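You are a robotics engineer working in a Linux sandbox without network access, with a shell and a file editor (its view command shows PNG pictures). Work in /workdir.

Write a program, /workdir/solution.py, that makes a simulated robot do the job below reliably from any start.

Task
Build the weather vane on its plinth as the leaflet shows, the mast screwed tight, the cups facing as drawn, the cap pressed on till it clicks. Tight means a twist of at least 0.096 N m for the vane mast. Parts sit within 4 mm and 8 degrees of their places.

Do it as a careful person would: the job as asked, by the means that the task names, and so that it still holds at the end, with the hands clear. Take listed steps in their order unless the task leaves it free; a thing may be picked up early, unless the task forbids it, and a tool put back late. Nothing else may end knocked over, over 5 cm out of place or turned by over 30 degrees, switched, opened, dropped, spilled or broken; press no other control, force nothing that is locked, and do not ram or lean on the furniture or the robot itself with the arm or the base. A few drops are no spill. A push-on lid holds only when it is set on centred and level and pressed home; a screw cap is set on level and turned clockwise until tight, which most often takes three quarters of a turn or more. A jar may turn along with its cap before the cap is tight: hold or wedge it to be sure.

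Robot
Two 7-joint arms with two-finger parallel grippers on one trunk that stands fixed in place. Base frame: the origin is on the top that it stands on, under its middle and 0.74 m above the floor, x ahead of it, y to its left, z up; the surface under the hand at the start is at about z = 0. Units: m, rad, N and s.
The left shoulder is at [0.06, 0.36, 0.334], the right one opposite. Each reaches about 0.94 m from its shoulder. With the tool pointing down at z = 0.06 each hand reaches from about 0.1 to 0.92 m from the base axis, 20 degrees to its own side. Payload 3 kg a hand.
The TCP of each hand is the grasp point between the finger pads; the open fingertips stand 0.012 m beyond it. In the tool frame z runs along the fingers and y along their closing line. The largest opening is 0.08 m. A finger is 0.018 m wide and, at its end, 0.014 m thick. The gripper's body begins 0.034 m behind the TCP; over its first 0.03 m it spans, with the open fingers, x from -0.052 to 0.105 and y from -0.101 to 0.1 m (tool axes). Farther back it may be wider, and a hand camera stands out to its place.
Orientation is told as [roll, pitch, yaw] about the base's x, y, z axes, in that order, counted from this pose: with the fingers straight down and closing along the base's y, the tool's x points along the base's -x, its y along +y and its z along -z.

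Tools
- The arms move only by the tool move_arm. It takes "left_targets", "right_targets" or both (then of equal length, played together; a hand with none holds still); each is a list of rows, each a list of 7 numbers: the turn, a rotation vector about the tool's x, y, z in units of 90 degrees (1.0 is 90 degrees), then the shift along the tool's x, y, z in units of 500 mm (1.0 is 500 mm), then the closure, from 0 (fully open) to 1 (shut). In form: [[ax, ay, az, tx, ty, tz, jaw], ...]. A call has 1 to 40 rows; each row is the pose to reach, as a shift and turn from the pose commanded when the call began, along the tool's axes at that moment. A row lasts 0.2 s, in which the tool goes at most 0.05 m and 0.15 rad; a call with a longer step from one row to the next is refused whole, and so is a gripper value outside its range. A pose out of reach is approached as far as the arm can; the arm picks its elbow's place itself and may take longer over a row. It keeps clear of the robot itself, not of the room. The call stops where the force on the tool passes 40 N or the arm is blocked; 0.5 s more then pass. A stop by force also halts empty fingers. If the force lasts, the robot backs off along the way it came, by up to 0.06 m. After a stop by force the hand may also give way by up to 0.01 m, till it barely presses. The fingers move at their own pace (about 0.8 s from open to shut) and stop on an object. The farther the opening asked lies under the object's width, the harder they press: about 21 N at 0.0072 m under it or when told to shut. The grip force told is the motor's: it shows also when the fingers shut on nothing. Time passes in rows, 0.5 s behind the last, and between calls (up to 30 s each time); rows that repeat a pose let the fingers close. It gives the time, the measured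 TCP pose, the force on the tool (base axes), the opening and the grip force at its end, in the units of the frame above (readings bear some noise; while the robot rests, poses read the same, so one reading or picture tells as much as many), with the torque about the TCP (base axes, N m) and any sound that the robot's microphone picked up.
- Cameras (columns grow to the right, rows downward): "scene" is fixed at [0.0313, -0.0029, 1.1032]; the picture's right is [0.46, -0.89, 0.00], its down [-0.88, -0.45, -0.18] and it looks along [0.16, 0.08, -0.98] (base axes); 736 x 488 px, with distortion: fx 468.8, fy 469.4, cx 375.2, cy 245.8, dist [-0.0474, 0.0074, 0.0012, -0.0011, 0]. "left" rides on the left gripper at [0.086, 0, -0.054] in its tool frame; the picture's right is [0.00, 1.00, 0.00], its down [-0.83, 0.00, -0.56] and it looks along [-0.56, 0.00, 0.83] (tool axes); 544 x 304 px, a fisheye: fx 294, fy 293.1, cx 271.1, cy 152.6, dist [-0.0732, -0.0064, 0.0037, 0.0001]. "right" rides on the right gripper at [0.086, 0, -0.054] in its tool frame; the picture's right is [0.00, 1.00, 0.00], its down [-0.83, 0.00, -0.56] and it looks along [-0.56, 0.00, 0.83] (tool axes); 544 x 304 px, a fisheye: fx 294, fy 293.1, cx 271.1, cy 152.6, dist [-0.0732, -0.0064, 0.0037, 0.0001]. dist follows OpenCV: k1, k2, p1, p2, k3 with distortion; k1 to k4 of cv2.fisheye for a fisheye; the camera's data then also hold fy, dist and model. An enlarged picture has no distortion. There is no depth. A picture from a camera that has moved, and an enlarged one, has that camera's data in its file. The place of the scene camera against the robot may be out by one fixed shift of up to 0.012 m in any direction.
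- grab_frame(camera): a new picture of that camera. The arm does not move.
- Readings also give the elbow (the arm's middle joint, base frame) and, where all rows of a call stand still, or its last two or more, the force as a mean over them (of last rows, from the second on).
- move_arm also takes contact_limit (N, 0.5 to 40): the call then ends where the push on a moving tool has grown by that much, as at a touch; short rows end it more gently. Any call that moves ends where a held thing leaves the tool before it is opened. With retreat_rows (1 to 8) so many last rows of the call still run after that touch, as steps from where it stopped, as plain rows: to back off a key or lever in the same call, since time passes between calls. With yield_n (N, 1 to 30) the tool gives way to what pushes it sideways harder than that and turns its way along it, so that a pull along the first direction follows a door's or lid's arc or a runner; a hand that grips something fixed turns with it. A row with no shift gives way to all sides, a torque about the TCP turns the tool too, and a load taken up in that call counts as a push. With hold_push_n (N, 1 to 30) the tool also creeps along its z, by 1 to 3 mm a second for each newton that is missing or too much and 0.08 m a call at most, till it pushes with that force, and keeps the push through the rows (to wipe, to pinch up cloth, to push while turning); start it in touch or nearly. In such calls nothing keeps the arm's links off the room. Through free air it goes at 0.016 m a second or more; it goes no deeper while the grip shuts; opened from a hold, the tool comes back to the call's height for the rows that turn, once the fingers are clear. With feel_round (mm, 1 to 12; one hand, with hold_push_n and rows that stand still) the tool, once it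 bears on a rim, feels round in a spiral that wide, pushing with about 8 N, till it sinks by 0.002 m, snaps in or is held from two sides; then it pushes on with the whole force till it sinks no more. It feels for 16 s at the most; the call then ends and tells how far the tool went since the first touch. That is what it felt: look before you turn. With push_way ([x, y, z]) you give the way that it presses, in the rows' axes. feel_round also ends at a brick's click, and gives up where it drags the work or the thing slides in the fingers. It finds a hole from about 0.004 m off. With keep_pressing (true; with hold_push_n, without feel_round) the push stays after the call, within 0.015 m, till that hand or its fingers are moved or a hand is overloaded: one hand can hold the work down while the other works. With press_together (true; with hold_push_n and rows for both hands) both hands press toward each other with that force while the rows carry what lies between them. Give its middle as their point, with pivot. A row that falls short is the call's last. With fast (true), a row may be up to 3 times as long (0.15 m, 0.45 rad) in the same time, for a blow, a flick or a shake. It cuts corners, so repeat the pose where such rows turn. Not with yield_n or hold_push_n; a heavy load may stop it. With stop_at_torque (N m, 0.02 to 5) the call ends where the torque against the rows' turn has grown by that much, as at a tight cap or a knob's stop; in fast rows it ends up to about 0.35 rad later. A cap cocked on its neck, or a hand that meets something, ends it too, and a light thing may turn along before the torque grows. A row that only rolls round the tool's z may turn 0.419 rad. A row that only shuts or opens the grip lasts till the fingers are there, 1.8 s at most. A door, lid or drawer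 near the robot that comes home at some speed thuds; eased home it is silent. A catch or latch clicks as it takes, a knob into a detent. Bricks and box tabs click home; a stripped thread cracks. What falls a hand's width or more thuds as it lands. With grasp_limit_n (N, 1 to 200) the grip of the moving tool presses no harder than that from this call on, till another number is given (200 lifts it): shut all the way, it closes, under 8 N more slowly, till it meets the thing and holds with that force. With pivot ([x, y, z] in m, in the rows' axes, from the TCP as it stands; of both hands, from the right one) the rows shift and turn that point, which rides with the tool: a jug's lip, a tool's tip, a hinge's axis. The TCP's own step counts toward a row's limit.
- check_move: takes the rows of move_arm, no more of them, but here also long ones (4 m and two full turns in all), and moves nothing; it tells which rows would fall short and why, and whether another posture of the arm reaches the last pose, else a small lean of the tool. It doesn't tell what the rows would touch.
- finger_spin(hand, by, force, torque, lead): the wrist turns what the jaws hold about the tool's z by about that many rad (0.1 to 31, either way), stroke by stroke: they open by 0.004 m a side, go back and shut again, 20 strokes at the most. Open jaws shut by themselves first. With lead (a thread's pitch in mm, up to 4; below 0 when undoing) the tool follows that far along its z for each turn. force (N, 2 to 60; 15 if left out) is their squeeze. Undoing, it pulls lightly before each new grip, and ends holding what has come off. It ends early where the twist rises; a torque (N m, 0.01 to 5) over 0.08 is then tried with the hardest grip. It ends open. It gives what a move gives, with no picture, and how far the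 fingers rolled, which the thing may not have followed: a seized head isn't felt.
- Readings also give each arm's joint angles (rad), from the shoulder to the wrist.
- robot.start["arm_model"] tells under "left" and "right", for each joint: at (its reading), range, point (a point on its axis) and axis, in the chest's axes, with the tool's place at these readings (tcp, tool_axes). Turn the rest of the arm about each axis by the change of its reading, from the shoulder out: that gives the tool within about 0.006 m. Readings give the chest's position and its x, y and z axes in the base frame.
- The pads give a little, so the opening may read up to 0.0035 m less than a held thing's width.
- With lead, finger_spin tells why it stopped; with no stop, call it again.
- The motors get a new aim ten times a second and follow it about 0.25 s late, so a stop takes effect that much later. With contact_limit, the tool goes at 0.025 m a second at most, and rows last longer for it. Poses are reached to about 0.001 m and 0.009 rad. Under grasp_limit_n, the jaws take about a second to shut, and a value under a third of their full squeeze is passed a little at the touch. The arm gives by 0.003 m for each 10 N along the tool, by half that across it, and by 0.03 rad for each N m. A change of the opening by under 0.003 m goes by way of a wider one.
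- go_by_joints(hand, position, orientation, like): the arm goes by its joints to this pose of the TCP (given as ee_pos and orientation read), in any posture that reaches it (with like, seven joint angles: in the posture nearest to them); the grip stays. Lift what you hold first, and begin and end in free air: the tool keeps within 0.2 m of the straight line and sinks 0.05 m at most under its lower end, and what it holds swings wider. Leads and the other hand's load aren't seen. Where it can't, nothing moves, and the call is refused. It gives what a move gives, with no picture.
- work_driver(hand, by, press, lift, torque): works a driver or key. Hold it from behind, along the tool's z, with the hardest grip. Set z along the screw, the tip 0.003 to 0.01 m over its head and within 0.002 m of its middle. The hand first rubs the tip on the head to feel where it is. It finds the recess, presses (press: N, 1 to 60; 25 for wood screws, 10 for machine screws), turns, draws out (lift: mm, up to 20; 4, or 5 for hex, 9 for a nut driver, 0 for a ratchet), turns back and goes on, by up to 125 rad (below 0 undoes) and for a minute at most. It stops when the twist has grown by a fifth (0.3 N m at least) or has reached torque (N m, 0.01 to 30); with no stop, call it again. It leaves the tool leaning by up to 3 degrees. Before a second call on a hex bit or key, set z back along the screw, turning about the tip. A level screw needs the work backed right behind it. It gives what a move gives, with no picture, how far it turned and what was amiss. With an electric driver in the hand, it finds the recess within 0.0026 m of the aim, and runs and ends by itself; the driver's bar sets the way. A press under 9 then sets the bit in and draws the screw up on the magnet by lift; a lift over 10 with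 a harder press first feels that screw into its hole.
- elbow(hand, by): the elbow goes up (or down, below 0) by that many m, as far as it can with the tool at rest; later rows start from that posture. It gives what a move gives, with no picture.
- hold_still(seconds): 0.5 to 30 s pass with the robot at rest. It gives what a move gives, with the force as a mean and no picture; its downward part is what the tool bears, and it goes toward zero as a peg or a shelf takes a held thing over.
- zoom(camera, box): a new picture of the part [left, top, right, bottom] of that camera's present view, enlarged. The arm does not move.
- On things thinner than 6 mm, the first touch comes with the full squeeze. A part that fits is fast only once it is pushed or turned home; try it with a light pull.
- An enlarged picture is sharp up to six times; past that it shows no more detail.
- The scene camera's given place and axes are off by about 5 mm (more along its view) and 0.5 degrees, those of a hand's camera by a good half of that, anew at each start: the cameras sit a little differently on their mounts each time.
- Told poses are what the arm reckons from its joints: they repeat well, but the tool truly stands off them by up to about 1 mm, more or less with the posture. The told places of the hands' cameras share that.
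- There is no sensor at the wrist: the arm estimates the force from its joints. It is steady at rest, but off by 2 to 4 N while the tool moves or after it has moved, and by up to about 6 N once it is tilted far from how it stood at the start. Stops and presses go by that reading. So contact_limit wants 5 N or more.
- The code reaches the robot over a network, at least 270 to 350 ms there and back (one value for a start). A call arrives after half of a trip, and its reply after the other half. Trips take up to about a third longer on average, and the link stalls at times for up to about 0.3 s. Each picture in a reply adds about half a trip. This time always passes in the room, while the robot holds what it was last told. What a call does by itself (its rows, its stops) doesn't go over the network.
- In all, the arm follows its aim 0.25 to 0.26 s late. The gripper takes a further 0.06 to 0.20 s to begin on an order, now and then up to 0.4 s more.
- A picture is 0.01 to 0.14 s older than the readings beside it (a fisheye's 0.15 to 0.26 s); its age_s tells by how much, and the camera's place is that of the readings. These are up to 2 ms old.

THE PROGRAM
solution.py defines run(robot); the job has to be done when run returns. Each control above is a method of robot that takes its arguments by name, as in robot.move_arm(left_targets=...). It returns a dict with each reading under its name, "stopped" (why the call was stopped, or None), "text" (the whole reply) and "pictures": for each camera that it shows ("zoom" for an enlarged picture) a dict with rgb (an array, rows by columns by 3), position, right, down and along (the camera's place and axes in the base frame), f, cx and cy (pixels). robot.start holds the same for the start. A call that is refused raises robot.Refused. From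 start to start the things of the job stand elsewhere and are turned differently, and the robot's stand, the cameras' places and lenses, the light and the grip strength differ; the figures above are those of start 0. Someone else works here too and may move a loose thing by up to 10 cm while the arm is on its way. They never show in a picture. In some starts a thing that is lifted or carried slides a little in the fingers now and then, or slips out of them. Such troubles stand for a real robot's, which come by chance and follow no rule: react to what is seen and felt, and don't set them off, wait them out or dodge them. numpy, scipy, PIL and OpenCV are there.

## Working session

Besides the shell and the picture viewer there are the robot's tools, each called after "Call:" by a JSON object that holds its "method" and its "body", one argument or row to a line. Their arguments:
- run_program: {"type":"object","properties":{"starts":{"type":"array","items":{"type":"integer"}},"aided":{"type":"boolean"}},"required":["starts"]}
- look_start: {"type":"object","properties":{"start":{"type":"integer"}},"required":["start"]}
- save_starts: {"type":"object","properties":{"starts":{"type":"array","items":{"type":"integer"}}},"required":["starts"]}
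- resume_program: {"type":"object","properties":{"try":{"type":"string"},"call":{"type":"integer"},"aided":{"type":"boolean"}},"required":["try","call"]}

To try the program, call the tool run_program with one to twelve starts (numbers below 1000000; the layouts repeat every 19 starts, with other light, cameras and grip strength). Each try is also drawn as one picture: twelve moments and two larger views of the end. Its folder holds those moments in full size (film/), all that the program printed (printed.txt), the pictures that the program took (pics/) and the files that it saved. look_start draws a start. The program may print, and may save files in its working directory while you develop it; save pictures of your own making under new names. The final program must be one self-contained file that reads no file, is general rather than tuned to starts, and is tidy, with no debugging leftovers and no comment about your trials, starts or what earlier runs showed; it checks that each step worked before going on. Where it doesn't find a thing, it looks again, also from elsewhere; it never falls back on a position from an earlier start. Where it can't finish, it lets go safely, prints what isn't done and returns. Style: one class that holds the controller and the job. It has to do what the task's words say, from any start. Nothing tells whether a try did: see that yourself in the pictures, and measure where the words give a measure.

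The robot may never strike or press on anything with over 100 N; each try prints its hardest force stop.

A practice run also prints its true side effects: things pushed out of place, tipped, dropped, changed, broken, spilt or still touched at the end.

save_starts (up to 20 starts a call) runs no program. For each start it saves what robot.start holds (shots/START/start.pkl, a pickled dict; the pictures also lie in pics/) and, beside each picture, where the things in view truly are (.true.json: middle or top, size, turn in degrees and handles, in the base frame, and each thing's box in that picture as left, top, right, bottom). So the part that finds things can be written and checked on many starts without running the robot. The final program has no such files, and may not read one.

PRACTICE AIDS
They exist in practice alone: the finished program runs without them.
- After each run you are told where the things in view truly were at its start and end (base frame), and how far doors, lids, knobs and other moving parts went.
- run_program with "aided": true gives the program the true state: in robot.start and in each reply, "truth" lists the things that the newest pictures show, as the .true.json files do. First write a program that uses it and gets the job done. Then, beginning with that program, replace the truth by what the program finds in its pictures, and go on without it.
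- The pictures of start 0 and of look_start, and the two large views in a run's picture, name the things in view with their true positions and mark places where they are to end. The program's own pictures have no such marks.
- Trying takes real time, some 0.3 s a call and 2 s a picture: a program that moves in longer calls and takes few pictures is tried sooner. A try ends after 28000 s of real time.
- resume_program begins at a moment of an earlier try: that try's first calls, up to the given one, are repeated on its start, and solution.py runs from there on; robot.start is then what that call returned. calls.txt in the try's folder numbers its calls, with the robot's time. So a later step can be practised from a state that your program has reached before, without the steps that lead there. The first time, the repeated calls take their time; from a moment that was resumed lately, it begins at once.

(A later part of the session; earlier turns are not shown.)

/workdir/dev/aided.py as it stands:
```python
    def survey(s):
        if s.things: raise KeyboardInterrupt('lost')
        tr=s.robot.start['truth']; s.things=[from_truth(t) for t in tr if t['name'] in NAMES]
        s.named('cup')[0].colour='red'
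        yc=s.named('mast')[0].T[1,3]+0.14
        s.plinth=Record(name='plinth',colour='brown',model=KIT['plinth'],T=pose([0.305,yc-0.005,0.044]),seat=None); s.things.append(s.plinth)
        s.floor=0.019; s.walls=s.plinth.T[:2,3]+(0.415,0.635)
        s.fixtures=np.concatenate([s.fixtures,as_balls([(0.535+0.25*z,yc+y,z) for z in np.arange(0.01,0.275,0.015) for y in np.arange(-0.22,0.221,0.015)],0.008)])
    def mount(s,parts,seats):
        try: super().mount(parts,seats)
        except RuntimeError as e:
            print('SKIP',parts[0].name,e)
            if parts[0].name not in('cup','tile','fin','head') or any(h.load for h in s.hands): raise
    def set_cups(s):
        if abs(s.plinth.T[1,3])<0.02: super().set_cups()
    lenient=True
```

View /tmp/a.png

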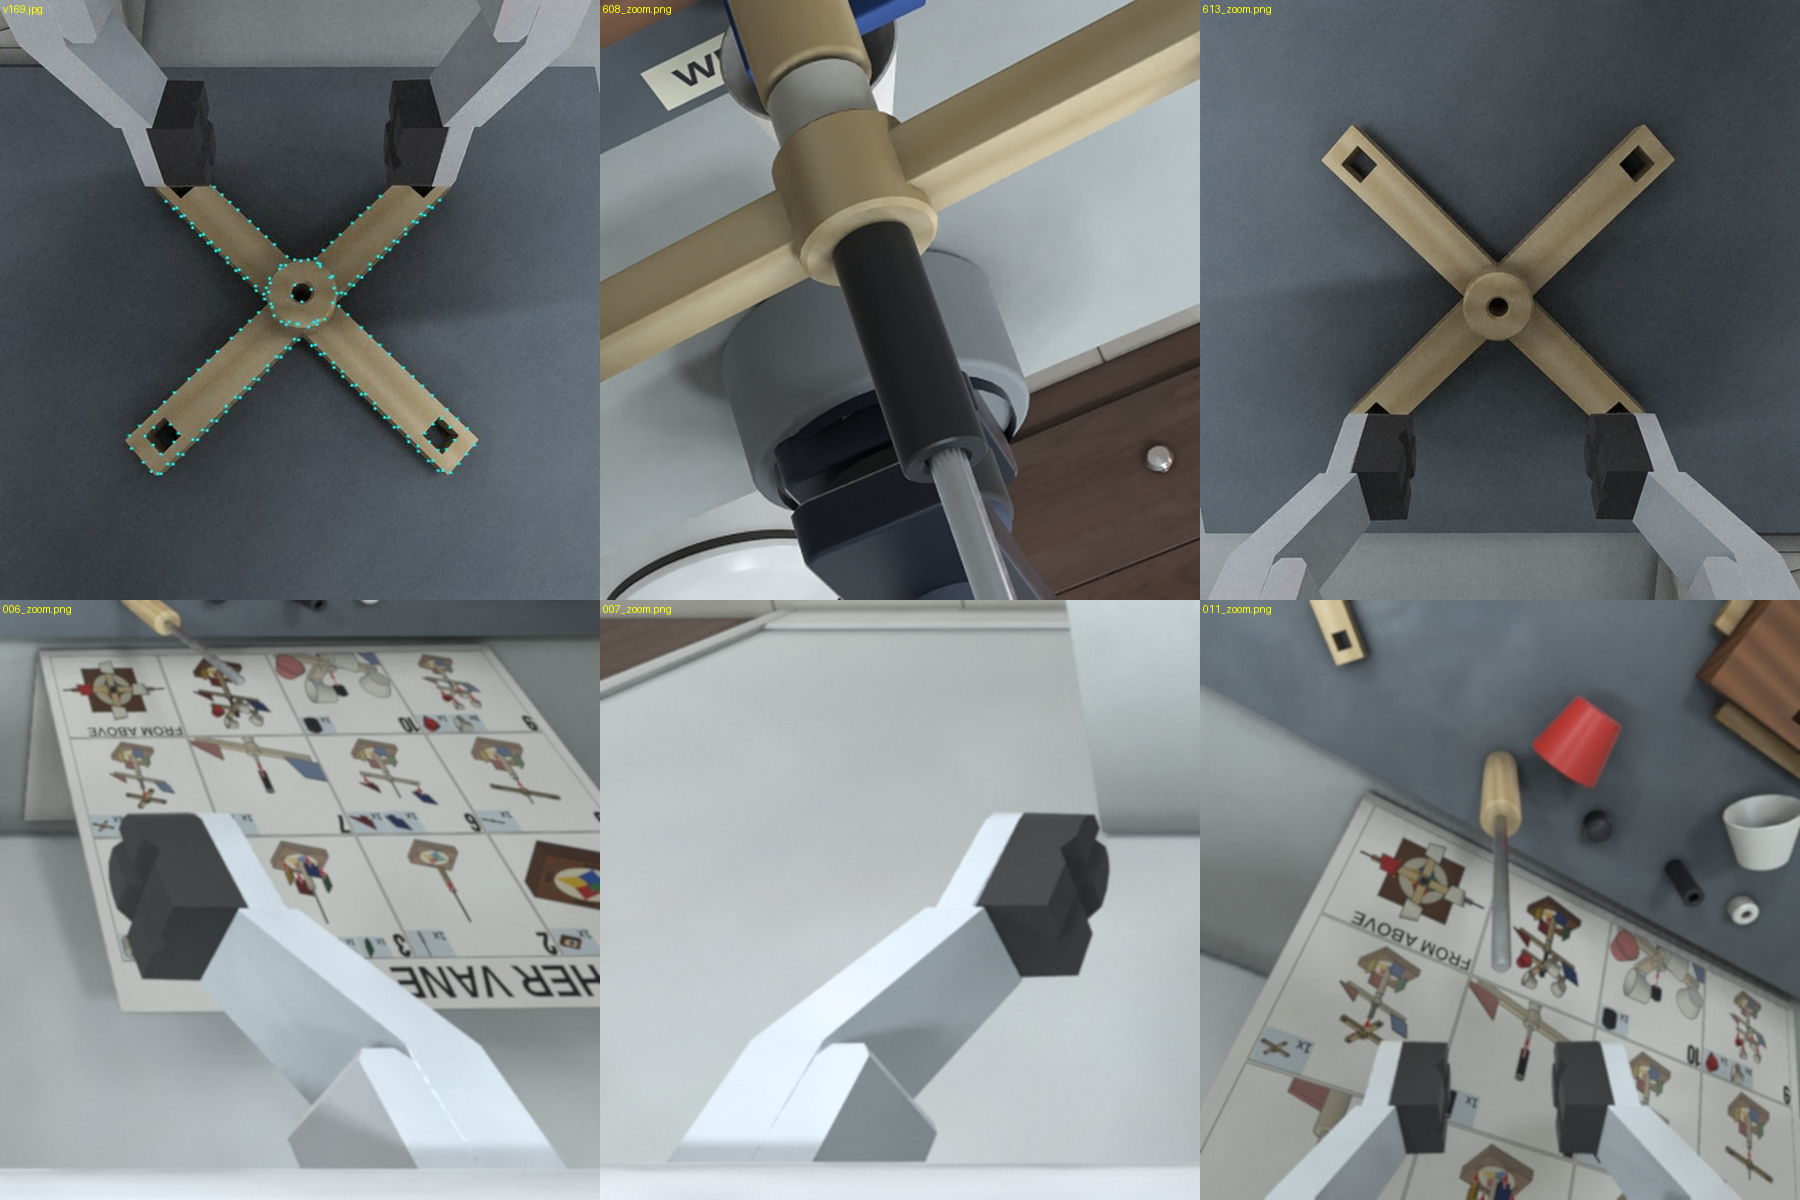

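```bash
cd /workdir; ls; ls dev; wc -l dev/p*.py dev/harness.py dev/aided.py; cat dev/mk.sh; cat dev/p1_geom.py
```

```text
dev
pics
runs
shots
solution.py
start0
aided.py
dims.py
e1.py
e2.py
e3.py
e4.py
e5.py
e6.py
fake.py
harness.py
kin.py
lg.py
mk.sh
model.py
mont.py
p1_geom.py
p2_kit.py
p3_fit.py
p4_arm.py
p6_job.py
tmp
xlib.py
  166 dev/p1_geom.py
  107 dev/p2_kit.py
  157 dev/p3_fit.py
   81 dev/p4_arm.py
  624 dev/p6_job.py
   54 dev/harness.py
   16 dev/aided.py
 1205 total
#!/bin/sh
# usage: mk.sh [extra fragments appended to class Dev]
cd /workdir; cat dev/p1_geom.py dev/p2_kit.py dev/p3_fit.py dev/p4_arm.py $(ls dev/p5_*.py 2>/dev/null) dev/p6_job.py dev/harness.py "$@" > solution.py
printf '\n\ndef run(robot):\n    Dev(robot).build()\n' >> solution.py; python3 -c "import ast;ast.parse(open('/workdir/solution.py').read())"
"""Builds the weather vane kit on its plinth with two arms.

Every part has a small solid model.  Parts are found by colour and outline, and their poses are refined by laying
the model's edges on enlarged pictures of the hand cameras.  One hand carries a part while the other one watches
it from the side until it is over its seat.  Lengths are metres, except in the models, which are in millimetres.
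"""
import bisect
import functools
import heapq
import itertools
from types import SimpleNamespace as Record

import cv2
import numpy as np
from scipy.sparse.csgraph import dijkstra
from scipy.spatial import ConvexHull
from scipy.spatial.distance import cdist
from scipy.spatial.transform import Rotation

MM = 0.001
PI = np.pi
X, Y, Z = np.eye(3)


# ---------------------------------------------------------------------------------------------------- geometry

def rot(vector):
    return Rotation.from_rotvec(np.array(vector, float)).as_matrix()


def rotvec(matrix):
    return Rotation.from_matrix(matrix).as_rotvec()


def pose(position=(0, 0, 0), turn=np.eye(3)):
    T = np.eye(4)
    T[:3, :3], T[:3, 3] = turn, position
    return T


def inv(T):
    return pose(-T[:3, :3].T @ T[:3, 3], T[:3, :3].T)


def apply(T, points):
    return np.asarray(points) @ T[:3, :3].T + T[:3, 3]


def shifted(T, shift):
    return pose(T[:3, 3] + shift, T[:3, :3])


def twisted(T, twist, about):
    """T shifted by twist[:3] and turned by twist[3:] about a point, all in the base frame."""
    turn = rot(twist[3:])
    return pose(about + twist[:3] + turn @ (T[:3, 3] - about), turn @ T[:3, :3])


def norm(vectors):
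    return np.linalg.norm(vectors, axis=-1)


def unit(vectors):
    return vectors / (norm(vectors)[..., None] + 1e-12)


def angle(a, b):
    return np.arccos(np.clip(unit(a) @ unit(b), -1, 1))


def heading(vector):
    return np.arctan2(vector[1], vector[0])


def yawed(turn, position=(0, 0, 0)):
    return pose(position, rot(Z * turn))


def wrap(value, period=2 * PI):
    return (value + period / 2) % period - period / 2


def aligning(a, b):
    """The least rotation that takes the direction a to b."""
    axis = np.cross(a, b)
    return rot(unit(axis if norm(axis) > 1e-9 else np.cross(a, [0.6, 0.8, 0.0])) * angle(a, b))


# ------------------------------------------------------------------------------------------------ solid models

def box(x, y, z, bevel=0.0):
    """Corners of a box; each argument is a range or a width about zero."""
    spans = [s if np.ndim(s) else (-s / 2, s / 2) for s in (x, y, z)]
    corners = np.array(list(itertools.product(*[(a + bevel, b - bevel) for a, b in spans])))
    if not bevel:
        return corners
    ball = unit(np.array([v for v in itertools.product((-1, -0.42, 0, 0.42, 1), repeat=3) if np.abs(v).max() == 1]))
    return (corners[:, None] + bevel * ball).reshape(-1, 3)


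def ring(radius, z, n=48):
    a = np.arange(n) * 2 * PI / n
    return np.stack([radius * np.cos(a), radius * np.sin(a), np.full(n, z)], 1)


def lathe(*profile):
    return np.concatenate([ring(radius, z) for radius, z in profile])


def drum(radius, low, high, bevel):
    return lathe((radius - bevel, low), (radius, low + bevel), (radius, high - bevel), (radius - bevel, high))


def plate(outline, thickness):
    return np.array([(x, y, z) for x, z in outline for y in (-thickness / 2, thickness / 2)])


def hole(x, length, width, z):
    """The rim of a rectangular hole in a face that looks up."""
    return np.array([(x + a * length / 2, b * width / 2, z) for a, b in ((-1, -1), (1, -1), (1, 1), (-1, 1))]), Z


def around(items, count):
    """Copies of point sets or marks, turned evenly about z."""
    turns = [rot(Z * k * 2 * PI / count).T for k in range(count)]
    return [(item[0] @ R, item[1] @ R) if isinstance(item, tuple) else item @ R for R in turns for item in items]


def surface(hull, spacing):
    """Points spread over a convex hull, its corners first."""
    random = np.random.default_rng(0)
    faces = hull.points[hull.simplices]
    areas = norm(np.cross(faces[:, 1] - faces[:, 0], faces[:, 2] - faces[:, 0]))
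    chosen = random.choice(len(faces), int(4 * areas.sum() / spacing ** 2), p=areas / areas.sum())
    inner = np.einsum('nk,nkj->nj', random.dirichlet((0.5, 0.5, 0.5), len(chosen)), faces[chosen])
    points = np.concatenate([hull.points[hull.vertices], inner])
    return points[np.unique((points / spacing).round(), axis=0, return_index=True)[1]]


def model(solids, marks=(), spacing=5, **facts):
    """A union of convex solids with lines drawn on it, as planes, edges and points on its surface."""
    m = Record(solids=[], planes=[], ends=[], normals=[], sharp=[], points=np.zeros((0, 3)), **facts)
    for points in solids:
        hull = ConvexHull(points * MM)
        m.solids.append(hull.points[hull.vertices])
        m.planes.append(np.unique(hull.equations.round(7), axis=0))
        m.points = np.concatenate([m.points, surface(hull, spacing * MM)])
        faces = hull.equations[:, :3]
        for i, k in itertools.product(range(len(faces)), range(3)):
            j = hull.neighbors[i, k]
            bend = faces[i] @ faces[j]
            if i < j and bend < 0.99999:
                m.ends.append(hull.points[np.delete(hull.simplices[i], k)])
                m.normals.append((faces[i], faces[j]))
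                m.sharp.append(bend < 0.85)
    for loop, normal in marks:
        for a, b in zip(loop, np.roll(loop, -1, 0)) if len(loop) > 2 else [loop]:
            m.ends.append(np.array([a, b]) * MM)
            m.normals.append((normal, normal))
            m.sharp.append(True)
    m.ends, m.normals, m.sharp = np.array(m.ends), np.array(m.normals), np.array(m.sharp)
    m.corners = np.concatenate(m.solids) if solids else m.ends.reshape(-1, 3)
    m.middle = (m.corners.min(0) + m.corners.max(0)) / 2
    m.radius = norm(m.corners - m.middle).max()
    return m
```

```bash
cd /workdir; cat dev/p2_kit.py
```

```text
# ----------------------------------------------------------------------------------------------------- the kit

HALF = range(0, 91, 10)


def grips(points, closing, width, cost=0.0, leans=range(-90, 91, 10), back=0):
    """Tool poses that put the middle of the pads on the points, leaning about the closing line by so many degrees."""
    down = X if closing is Z else unit(closing * closing[2] - Z)
    result = []
    for point, lean, side in itertools.product(points, leans, (1, -1)):
        along = rot(closing * np.radians(lean)) @ down
        turn = np.stack([np.cross(side * closing, along), side * closing, along], 1)
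        result.append(Record(T=pose((point - (3 + back) * along) * MM, turn), width=width * MM, cost=cost))
    return result


def turns(count, flips=False):
    """The poses in which a part looks the same; one that flips turns over about the height given."""
    result = [yawed(k * 2 * PI / count) for k in range(count)]
    return result + [pose(Z * 2 * flips * MM, rot(X * PI)) @ T for T in result] if flips else result


def bore(z):
    return ring(3.4, z + 0.01), Z


def cone_of_cup(*profile):
    return lathe(*profile) @ rot(Y * PI / 2).T + 25 * Z


def build_kit():
    """The parts.  Each has its origin where it rests on its seat, and z up as built.

    `peg` is how far it reaches into its seat, and `rests` are its own directions that can point down on a table.
    """
    rose = [(np.array([a + (0.4,), b + (0.4,)]), Z) for a, b in
            (((0, 0), (17.2, 17.2)), ((17.2, 17.2), (45, 0)), ((17.2, -17.2), (45, 0)))]
    flat, aside = [-Z, Y, -Y], np.array([-0.21, 0.91, -0.36])
    return {
        'plinth': model([box(130, 130, (-25, 0)), lathe((3, 0), (3, 10.3), (2.1, 11.2))],
                        [(ring(45.2, 0.4, 96), Z)] + around(rose + [hole(53, 6.4, 26.4, 0)], 4), spacing=7),
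        'mast': model([lathe((10, 0), (10, 89), (9, 90)), lathe((3, 90), (3, 190.5), (1.8, 192))],
                      same=turns(12), rests=[-Z, X], peg=0, spacing=4,
                      grips=grips([(0, 0, 173)], Y, 6, leans=[0]) + grips([(0, 0, 78)], Y, 20, 1.5)),
        'tile': model([box(40, 6, (0, 38), 1), box(26, 6, (-9, 1))], same=turns(2), rests=flat, peg=9,
                      grips=grips([(0, 0, 27)], X, 40, 0.3) + grips([(0, 0, 9)], X, 40, 3)
                      + grips([(x, 0, 28) for x in (-9, 9)], Y, 6)),
        'bead': model([drum(9, 0, 14, 1.5)], [bore(14)], same=turns(12, 7), rests=[-Z, X], peg=0,
                      grips=grips([(0, 0, 11)], Y, 18, 0, HALF) + grips([(0, 0, 7)], Y, 18, 0.5, HALF, 2)),
        'shaft': model([box(200, 12, (5, 16)), drum(12, 0, 20, 1)],
                       [hole(80, 20.5, 4.5, 16), hole(-80, 20.5, 4.5, 16), bore(20)], same=turns(2),
                       rests=[-Z, Z, Y], peg=0,
                       grips=grips([(0, 0, 12)], Y, 24) + grips([(x, 0, 12) for x in (-45, 45)], Y, 12, 3)
                       + grips([(0, 0, 10)], Z, 20, 3, range(0, 360, 10))),
        'fin': model([plate([(-30, 0), (25, 0), (3, 39), (-46, 39)], 4), box(20, 4, (-9, 0))], same=turns(1),
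                     rests=flat, peg=9, grips=grips([(-3, 0, 24)], Y, 4) + grips([(-25, 0, 29)], Y, 4, 2)
                     + grips([(-20, 0, 19.5)], Z, 39, 3, range(0, 360, 10))
                     + grips([(0, 0, -10)], X, 20, 4, range(0, 360, 10))),
        'head': model([plate([(-18, 0), (42, 0), (42, 1.5), (-18, 33)], 4), box(20, 4, (-9, 0))], same=turns(1),
                      rests=flat, peg=9, grips=grips([(-3, 0, 15)], Y, 4) + grips([(-10, 0, 21)], Y, 4, 1)
                      + grips([(0, 0, -10)], X, 20, 4, range(0, 360, 10))),
        'spacer': model([drum(7, 0, 42, 0.5)], [bore(42)], same=turns(12, 21), rests=[-Z, X], peg=0,
                        grips=grips([(0, 0, 37)], Y, 14, 0, HALF) + grips([(0, 0, 28)], Y, 14, 0.5, HALF, 3)),
        'cross': model([box(152, 16, (0, 10)), box(16, 152, (0, 10)), drum(12, 0, 22, 1)],
                       around([hole(66, 8.4, 8.4, 10)], 4) + [bore(22)], same=turns(4), rests=[-Z, Z], peg=0,
                       grips=grips([(0, 0, 21)], unit(X + Y), 24) + grips([(0, 0, 21)], Y, 24)
                       + grips([(42, 0, 7)], Y, 16, 3, range(0, 360, 10))),
        'cup': model([cone_of_cup((14, -16), (21, 16), (20.1, 16.6)), box(14, 14, (0, 10)), box(8, 8, (-9, 0))],
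                     same=turns(1), rests=[-Z, X, -X, aside, aside * (1, -1, 1)], peg=9,
                     grips=grips([(0, 0, 25)], X, 33, 0.7, range(-130, 131, 10), back=14)
                     + [grip for roll in (0, -0.35, 0.35, -0.7, 0.7)
                        for grip in grips([(-6, 0, 25)], rot(X * roll) @ Y, 36, abs(roll), range(-135, 136, 15))]),
        'cap': model([lathe((9, 0), (9, 14.5), (7.5, 16.2), (5, 17.4), (1, 18))], same=turns(12), rests=[-Z, X, Z],
                     peg=0, grips=grips([(0, 0, 13)], Y, 18, 0, HALF) + grips([(0, 0, 10)], Y, 18, 0.5, HALF, 2)),
    }


KIT = build_kit()

# The edges of a fully open finger that its own hand's camera sees, in the tool's frame.
FINGER_EDGES = np.array([[(9, 43, -6.2), (9, 48, -6.2)], [(-9, 41.5, -5.95), (-9, 47.5, -5.95)],
                         [(-8, 48.56, -6), (8, 48.56, -6)], [(9, 49.4, -5), (9, 49.36, 6)],
                         [(9, 54.35, -5), (9, 54.24, 6)], [(9, 42, 8.9), (9, 52, 8.9)],
                         [(-9, 48.28, -7), (-9, 53.44, -17)], [(9, 56.02, -7), (9, 64.79, -20)],
                         [(9, 48.28, -7), (9, 56.92, -20)]])
OPEN_FINGERS = model([], [(edge * (1, side, 1), unit(X - Z)) for edge in FINGER_EDGES for side in (1, -1)])


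@functools.lru_cache(maxsize=None)
def hand_model(opening):
    """The hand as boxes in the tool's frame, for an opening in whole millimetres."""
    half = opening / 2
    fingers = [box(18, (half, half + 14.5), (-6, 12)), box(20, (half + 8, half + 22), (-20, -6)),
               box(22, (half + 6, half + 27), (-34, -20))]
    body = [box(40, 202, (-50, -34)), box(52, 206, (-100, -50)), box(44, 206, (-150, -100)), box(88, 88, (-160, -108)),
            box((-53, -26), 34, (-80, -42)), box((72, 92), 32, (-60, -41)), box((68, 108), 32, (-82, -50)),
            box((25, 70), 16, (-104, -63))]
    m = model(fingers + [finger * (1, -1, 1) for finger in fingers] + body, spacing=8)
    m.boxes = np.array([bounds(solid) for solid in m.solids])
    return m


def bounds(points):
    """The middle and the half sizes of the box round the points."""
    return (points.min(0) + points.max(0)) / 2, (points.max(0) - points.min(0)) / 2
```

```bash
cd /workdir; cat dev/p3_fit.py dev/p4_arm.py
```

```text
# ----------------------------------------------------------------------------------- laying models on pictures

def make_view(rgb, T, f, cx, cy):
    """A picture without distortion; T is the camera's pose (x to the right, y down, z along the view)."""
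    return Record(rgb=rgb, smooth=cv2.GaussianBlur(rgb.astype(np.float32), (0, 0), 0.9), T=T, f=f,
                  centre=np.array([cx, cy]), size=np.array(rgb.shape[1::-1]), slack=None)


def project(view, points):
    local = apply(inv(view.T), points)
    return view.f * local[..., :2] / np.maximum(local[..., 2:], 1e-3) + view.centre


def back_project(view, pixels, height):
    rays = np.insert((np.asarray(pixels, float) - view.centre) / view.f, 2, 1, axis=-1) @ view.T[:3, :3].T
    return view.T[:3, 3] + rays * (height - view.T[2, 3]) / rays[..., 2:]


def hidden(eye, points, things, grow=-0.15 * MM):
    """Which of the points the things hide from the eye."""
    result = np.zeros(len(points), bool)
    for thing in things:
        back = inv(thing.T)
        start, local = apply(back, eye), apply(back, points)
        rays = unit(local - start)
        near = np.flatnonzero(norm(np.cross(thing.model.middle - start, rays)) < thing.model.radius + grow)
        for planes in thing.model.planes if len(near) else ():
            height = planes[:, :3] @ start + planes[:, 3] - grow
            if height.max() < 0.02:  # the camera's own housing
                continue
            rate = (local[near] - start) @ planes[:, :3].T
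            cut = -height / np.where(np.abs(rate) < 1e-12, 1e-12, rate)
            enter = np.where(rate < 0, cut, 0).max(1)
            result[near] |= enter < np.where(rate >= 0, cut, 1).min(1).clip(max=1)
    return result


def edge_points(view, thing, others=(), count=350):
    """Points on the visible edges of a thing: their places, pixels, and the edges' normals in the picture."""
    m, eye = thing.model, view.T[:3, 3]
    facing = np.einsum('ek,ejk->ej', unit(apply(inv(thing.T), eye) - m.ends.mean(1)), m.normals)
    outline = (facing[:, 0] > 0) != (facing[:, 1] > 0)
    chosen = outline | (m.sharp & (facing.min(1) > 0.08))
    ends = apply(thing.T, m.ends[chosen])
    pixels = project(view, ends)
    lengths = norm(pixels[:, 1] - pixels[:, 0]).clip(1e-6, 3000)
    total = np.cumsum(lengths)
    stations = np.arange(1.0, total[-1], max(2.0, total[-1] / (3 * count))) if len(total) else np.zeros(0)
    index = np.searchsorted(total, stations)
    share = ((total[index] - stations) / lengths[index])[:, None]
    points = ends[index, 0] * share + ends[index, 1] * (1 - share)
    normals = unit(pixels[index, 1] - pixels[index, 0])[:, ::-1] * (1, -1)
    at = project(view, points)
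    keep = np.flatnonzero((at > 4).all(1) & (at < view.size - 5).all(1) & ((points - eye) @ view.T[:3, 2] > 0.02))
    keep = keep[~hidden(eye, points[keep], [thing]) & ~hidden(eye, points[keep], others, 0.2 * MM)]
    keep = keep[np.linspace(0, len(keep) - 1, min(count, len(keep))).astype(int)]
    return points[keep], at[keep], normals[keep]


def edge_strength(view, pixels, normals, reach):
    """How marked an edge is (0 to 1) at each whole-pixel step along the normals."""
    steps = np.arange(-reach - 1, reach + 2)[None, :, None]
    profile = 0
    for side in (-1.5, 0, 1.5):
        grid = (pixels + side * normals[:, ::-1] * (1, -1))[:, None] + steps * normals[:, None]
        profile = profile + cv2.remap(view.smooth, grid.astype(np.float32), None, cv2.INTER_LINEAR,
                                      borderMode=cv2.BORDER_REPLICATE) / 3
    slope = norm(profile[:, 2:] - profile[:, :-2]) / (profile[:, 1:-1].mean(2) + 40)
    return slope / (slope + 0.08)


def nearest_edge(strength, expected, spread):
    """The offset and strength of the edge that best suits the expected offset, for each point."""
    reach = strength.shape[1] // 2
    left, middle, right = strength[:, :-2], strength[:, 1:-1], strength[:, 2:]
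    slopes = [s / (1 - s) for s in (left, middle, right)]
    offsets = np.arange(1 - reach, reach) + np.clip(
        0.5 * (slopes[0] - slopes[2]) / (slopes[0] - 2 * slopes[1] + slopes[2] - 1e-9), -0.5, 0.5)
    peaks = np.where((middle >= left) & (middle > right) & (middle > 0.2), middle, 0)
    best = (peaks ** 2 * np.exp(-0.5 * ((offsets - expected[:, None]) / spread) ** 2)).argmax(1)
    rows = np.arange(len(best))
    return offsets[rows, best], peaks[rows, best]


def fit(views, things, others=(), search=True):
    """Moves the things so that their edges lie on those in the views.

    thing.slack and view.slack (None for a fixed camera) tell how far each may be off, as a shift and a turn along
    the base axes.  Each thing gets its new pose T, its `match` (the share of its edges that were found) and `seen`.
    """
    movers = list(things) + [view for view in views if view.slack is not None]
    slack = np.concatenate([mover.slack for mover in movers]) + 1e-7
    first = [mover.T for mover in movers]
    pivots = [apply(thing.T, getattr(thing, 'pivot', thing.model.middle)) for thing in things]
    pivots += [pivots[0]] * (len(movers) - len(things))
    state = np.zeros(len(slack))
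    for stage in range(0 if search else 1, 4):
        rows, samples, owners = [], [], []
        for view, (k, thing) in itertools.product(views, enumerate(things)):
            points, pixels, normals = edge_points(view, thing, [t for t in (*things, *others) if t is not thing])
            if not len(points):
                continue
            depth = (points - view.T[:3, 3]) @ view.T[:3, 2]
            lean = -((pixels - view.centre) * normals).sum(1, keepdims=True) / view.f
            gain = np.hstack([normals, lean]) @ view.T[:3, :3].T * (view.f / depth)[:, None]
            row = np.zeros((len(points), len(slack)))
            for j, mover in enumerate(movers):
                if mover is thing or mover is view:
                    lever = points - pivots[j] - state[6 * j:6 * j + 3] * slack[6 * j:6 * j + 3]
                    row[:, 6 * j:6 * j + 6] = np.hstack([gain, np.cross(lever, gain)]) * (1 if j == k else -1)
            rows.append(row * slack)
            samples.append((view, pixels, normals, np.maximum(0.6, 0.08 * MM * view.f / depth)))
            owners.append(np.full(len(points), k))
        if not rows:
            for thing in things:
                thing.match, thing.seen = 0.0, 0
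            return
        J, owners, noise = np.concatenate(rows), np.concatenate(owners), np.concatenate([s[3] for s in samples])
        reach = int(np.clip(2.5 * np.percentile(norm(J), 90), 8, 110)) if stage == 0 else 10
        strength = np.concatenate([edge_strength(*sample[:3], reach) for sample in samples])
        step = sample_step(J, strength) if stage == 0 else np.zeros(len(slack))
        for spread in (3.5, 2.5, 2.0, 1.5) if stage < 2 else (2.0, 1.5):
            offsets, peaks = nearest_edge(strength, J @ step, spread * noise[:, None] / 0.6)
            weights = peaks ** 2 / (1 + ((offsets - J @ step) / (spread * noise)) ** 2) ** 2 / (8 * noise ** 2)
            step = np.linalg.solve(J.T * weights @ J + np.eye(len(slack)), J.T @ (weights * offsets) - state)
        state += step
        for j, mover in enumerate(movers):
            mover.T = twisted(first[j], (state * slack)[6 * j:6 * j + 6], pivots[j])
    found = (np.abs(offsets - J @ step) < 2.5 * noise) * np.clip((peaks - 0.15) / 0.2, 0, 1)
    for k, thing in enumerate(things):
        thing.seen = int((owners == k).sum())
        thing.match = float(found[owners == k].mean()) if thing.seen else 0.0


def sample_step(J, strength):
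    """The step (in units of the slack) that puts the most points on edges, by sampling from coarse to fine."""
    random = np.random.default_rng(0)
    every = max(1, len(J) // 350)
    J, strength = J[::every].astype(np.float32), strength[::every].astype(np.float32)
    reach = strength.shape[1] // 2
    base = np.arange(len(J))[:, None] * strength.shape[1] + reach
    best, width = np.zeros((1, J.shape[1])), 1.0
    scale = np.median(norm(J))
    while True:
        blur = max(1.0, 0.3 * width * scale)
        span = 2 * int(blur / 2) + 1
        wide = cv2.GaussianBlur(cv2.dilate(strength, np.ones((1, span))), (0, 0), blur, sigmaY=0.01).ravel()
        trials = np.concatenate([best, best[random.integers(len(best), size=1500)]
                                 + width * random.standard_normal((1500, J.shape[1]))])
        offsets = np.rint(J @ trials.T.astype(np.float32)).astype(int).clip(-reach, reach)
        scores = wide[base + offsets].mean(0) - 0.002 * (trials ** 2).sum(1)
        best = trials[np.argsort(-scores)[:40]]
        if width * scale < 2:
            return best[0]
        width *= 0.55


# ------------------------------------------------------------------------------------------------------ an arm

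def make_arm(told, chest):
    axes = unit(np.array(told['axis']))
    return Record(at=np.array(told['at']), low=np.array(told['range'])[:, 0], high=np.array(told['range'])[:, 1],
                  points=np.array(told['point']) + chest, axes=axes, spins=np.cross(np.eye(3), axes[:, None]),
                  tool=pose(told['tcp'] + chest, rot(rotvec(np.array(told['tool_axes']).T))))


def forward(arm, q):
    """For rows of joint angles: the tool's poses, and a point on each joint's axis and its direction."""
    turn, shift = np.tile(np.eye(3), (len(q), 1, 1)), np.zeros((len(q), 3))
    points, axes = np.zeros((2, len(q), 7, 3))
    for i, spin in enumerate(arm.spins):
        points[:, i], axes[:, i] = turn @ arm.points[i] + shift, turn @ arm.axes[i]
        by = (q[:, i] - arm.at[i])[:, None, None]
        turn = turn @ (np.eye(3) + np.sin(by) * spin + (1 - np.cos(by)) * (spin @ spin))
        shift = points[:, i] - turn @ arm.points[i]
    T = np.tile(np.eye(4), (len(q), 1, 1))
    T[:, :3, :3], T[:, :3, 3] = turn, shift
    return T @ arm.tool, points, axes


def inverse(arm, goals, seeds=None):
    """Postures with the elbow up for the tool's poses, and how awkward each is (infinite if out of reach)."""
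    goals = np.array(goals).reshape(-1, 4, 4)
    if seeds is None:
        way = heading((goals[:, :3, 3] - 0.1 * goals[:, :3, 2] - arm.points[0]).T)
        yaw = np.arctan2(-goals[:, 1, 0] - goals[:, 0, 1], goals[:, 1, 1] - goals[:, 0, 0])
        middle = (arm.low[6] + arm.high[6]) / 2
        seeds = np.tile([0, 0, 0, 2.3, 0, 0.9, 0], (len(goals), 1))
        seeds[:, 0], seeds[:, 6] = arm.axes[0, 2] * way, wrap(arm.axes[0, 2] * (way - yaw) - middle) + middle
    q = np.array(np.broadcast_to(seeds, (len(goals), 7)))
    for step in range(30):
        T, points, axes = forward(arm, q)
        error = np.hstack([goals[:, :3, 3] - T[:, :3, 3],
                           0.3 * rotvec(goals[:, :3, :3] @ T[:, :3, :3].transpose(0, 2, 1))])
        J = np.concatenate([np.cross(axes, T[:, None, :3, 3] - points), 0.3 * axes], 2)
        square = J.transpose(0, 2, 1) @ J
        drift = -q * (0, 0, 0.4, 0, 0.1, 0, 0) + np.maximum(0, arm.low + 0.3 - q) - np.maximum(0, q - arm.high + 0.3)
        drift *= step < 24
        rest = error[..., None] - J.transpose(0, 2, 1) @ drift[..., None]
        change = drift + (J @ np.linalg.solve(square + 1e-4 * np.eye(6), rest))[..., 0]
        q = np.clip(q + change / np.maximum(1, np.abs(change).max(1, keepdims=True) / 0.35), arm.low, arm.high)
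    room = np.minimum(q - arm.low, arm.high - q) - (0.2, 0.2, 0.2, 0.07, 0.2, 0.15, 0.4)
    agility = np.sqrt(np.linalg.eigvalsh(square)[:, 0].clip(0))
    cost = (np.maximum(0, 1 - room / 0.2) ** 2).sum(1) + q ** 2 @ (0, 0, 1, 0, 0.15, 0, 0)
    cost += 0.0015 / (agility + 1e-3) ** 2
    good = (norm(error) < 5e-4) & (room.min(1) > 0) & (np.abs(q[:, 2]) < 0.7) & (agility > 0.03)
    return q, np.where(good, cost, np.inf)


def links(arm, q):
    """For rows of joint angles: the tool's poses, and balls (x, y, z, radius) round the links from the foot up."""
    T, points, axes = forward(arm, q)
    shoulder, upper, elbow, wrist = points[:, 1], points[:, 2], points[:, 3], points[:, 5]
    fore = axes[:, 4] * np.sign(((wrist - elbow) * axes[:, 4]).sum(1, keepdims=True))
    balls = [(shoulder - Z * drop, radius) for drop, radius in ((0.3, 0.085), (0.22, 0.072), (0.15, 0.068), (0.08, 0.07))]
    balls += [(shoulder + (upper - shoulder) * share, 0.068) for share in (0.25, 0.5, 0.75)]
    for side in (1, -1):
        balls += [(shoulder + side * 0.068 * axes[:, 1], 0.066), (elbow + side * 0.05 * axes[:, 3], 0.066)]
    balls += [(wrist - back * fore, 0.062) for back in (0.34, 0.27, 0.2)]
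    balls += [(wrist - back * fore + arm.axes[0, 2] * out * axes[:, 5], radius)
              for back, out, radius in ((0.15, 0.05, 0.045), (0.08, 0.075, 0.04), (0, 0.075, 0.055))]
    balls += [(wrist, 0.058)] + [(T[:, :3, 3] - back * T[:, :3, 2], 0.05) for back in (0.18, 0.25)]
    return T, np.stack([np.insert(centre, 3, radius, axis=1) for centre, radius in balls], 1)


def box_gap(T, boxes, balls):
    """The least distance between boxes that ride with the tool and some balls."""
    local = (balls[:, :3] - T[:3, 3]) @ T[:3, :3]
    middle, half = bounds(np.concatenate([boxes[:, 0] - boxes[:, 1], boxes[:, 0] + boxes[:, 1]]))
    near = (np.abs(local - middle) - half).max(1) < balls[:, 3] + 0.03
    gaps = norm(np.maximum(np.abs(local[near, None] - boxes[:, 0]) - boxes[:, 1], 0)) - balls[near, 3:]
    return gaps.min(initial=0.03)


def as_balls(points, radius=0.0):
    return np.insert(np.asarray(points, float).reshape(-1, 3), 3, radius, axis=1)
```

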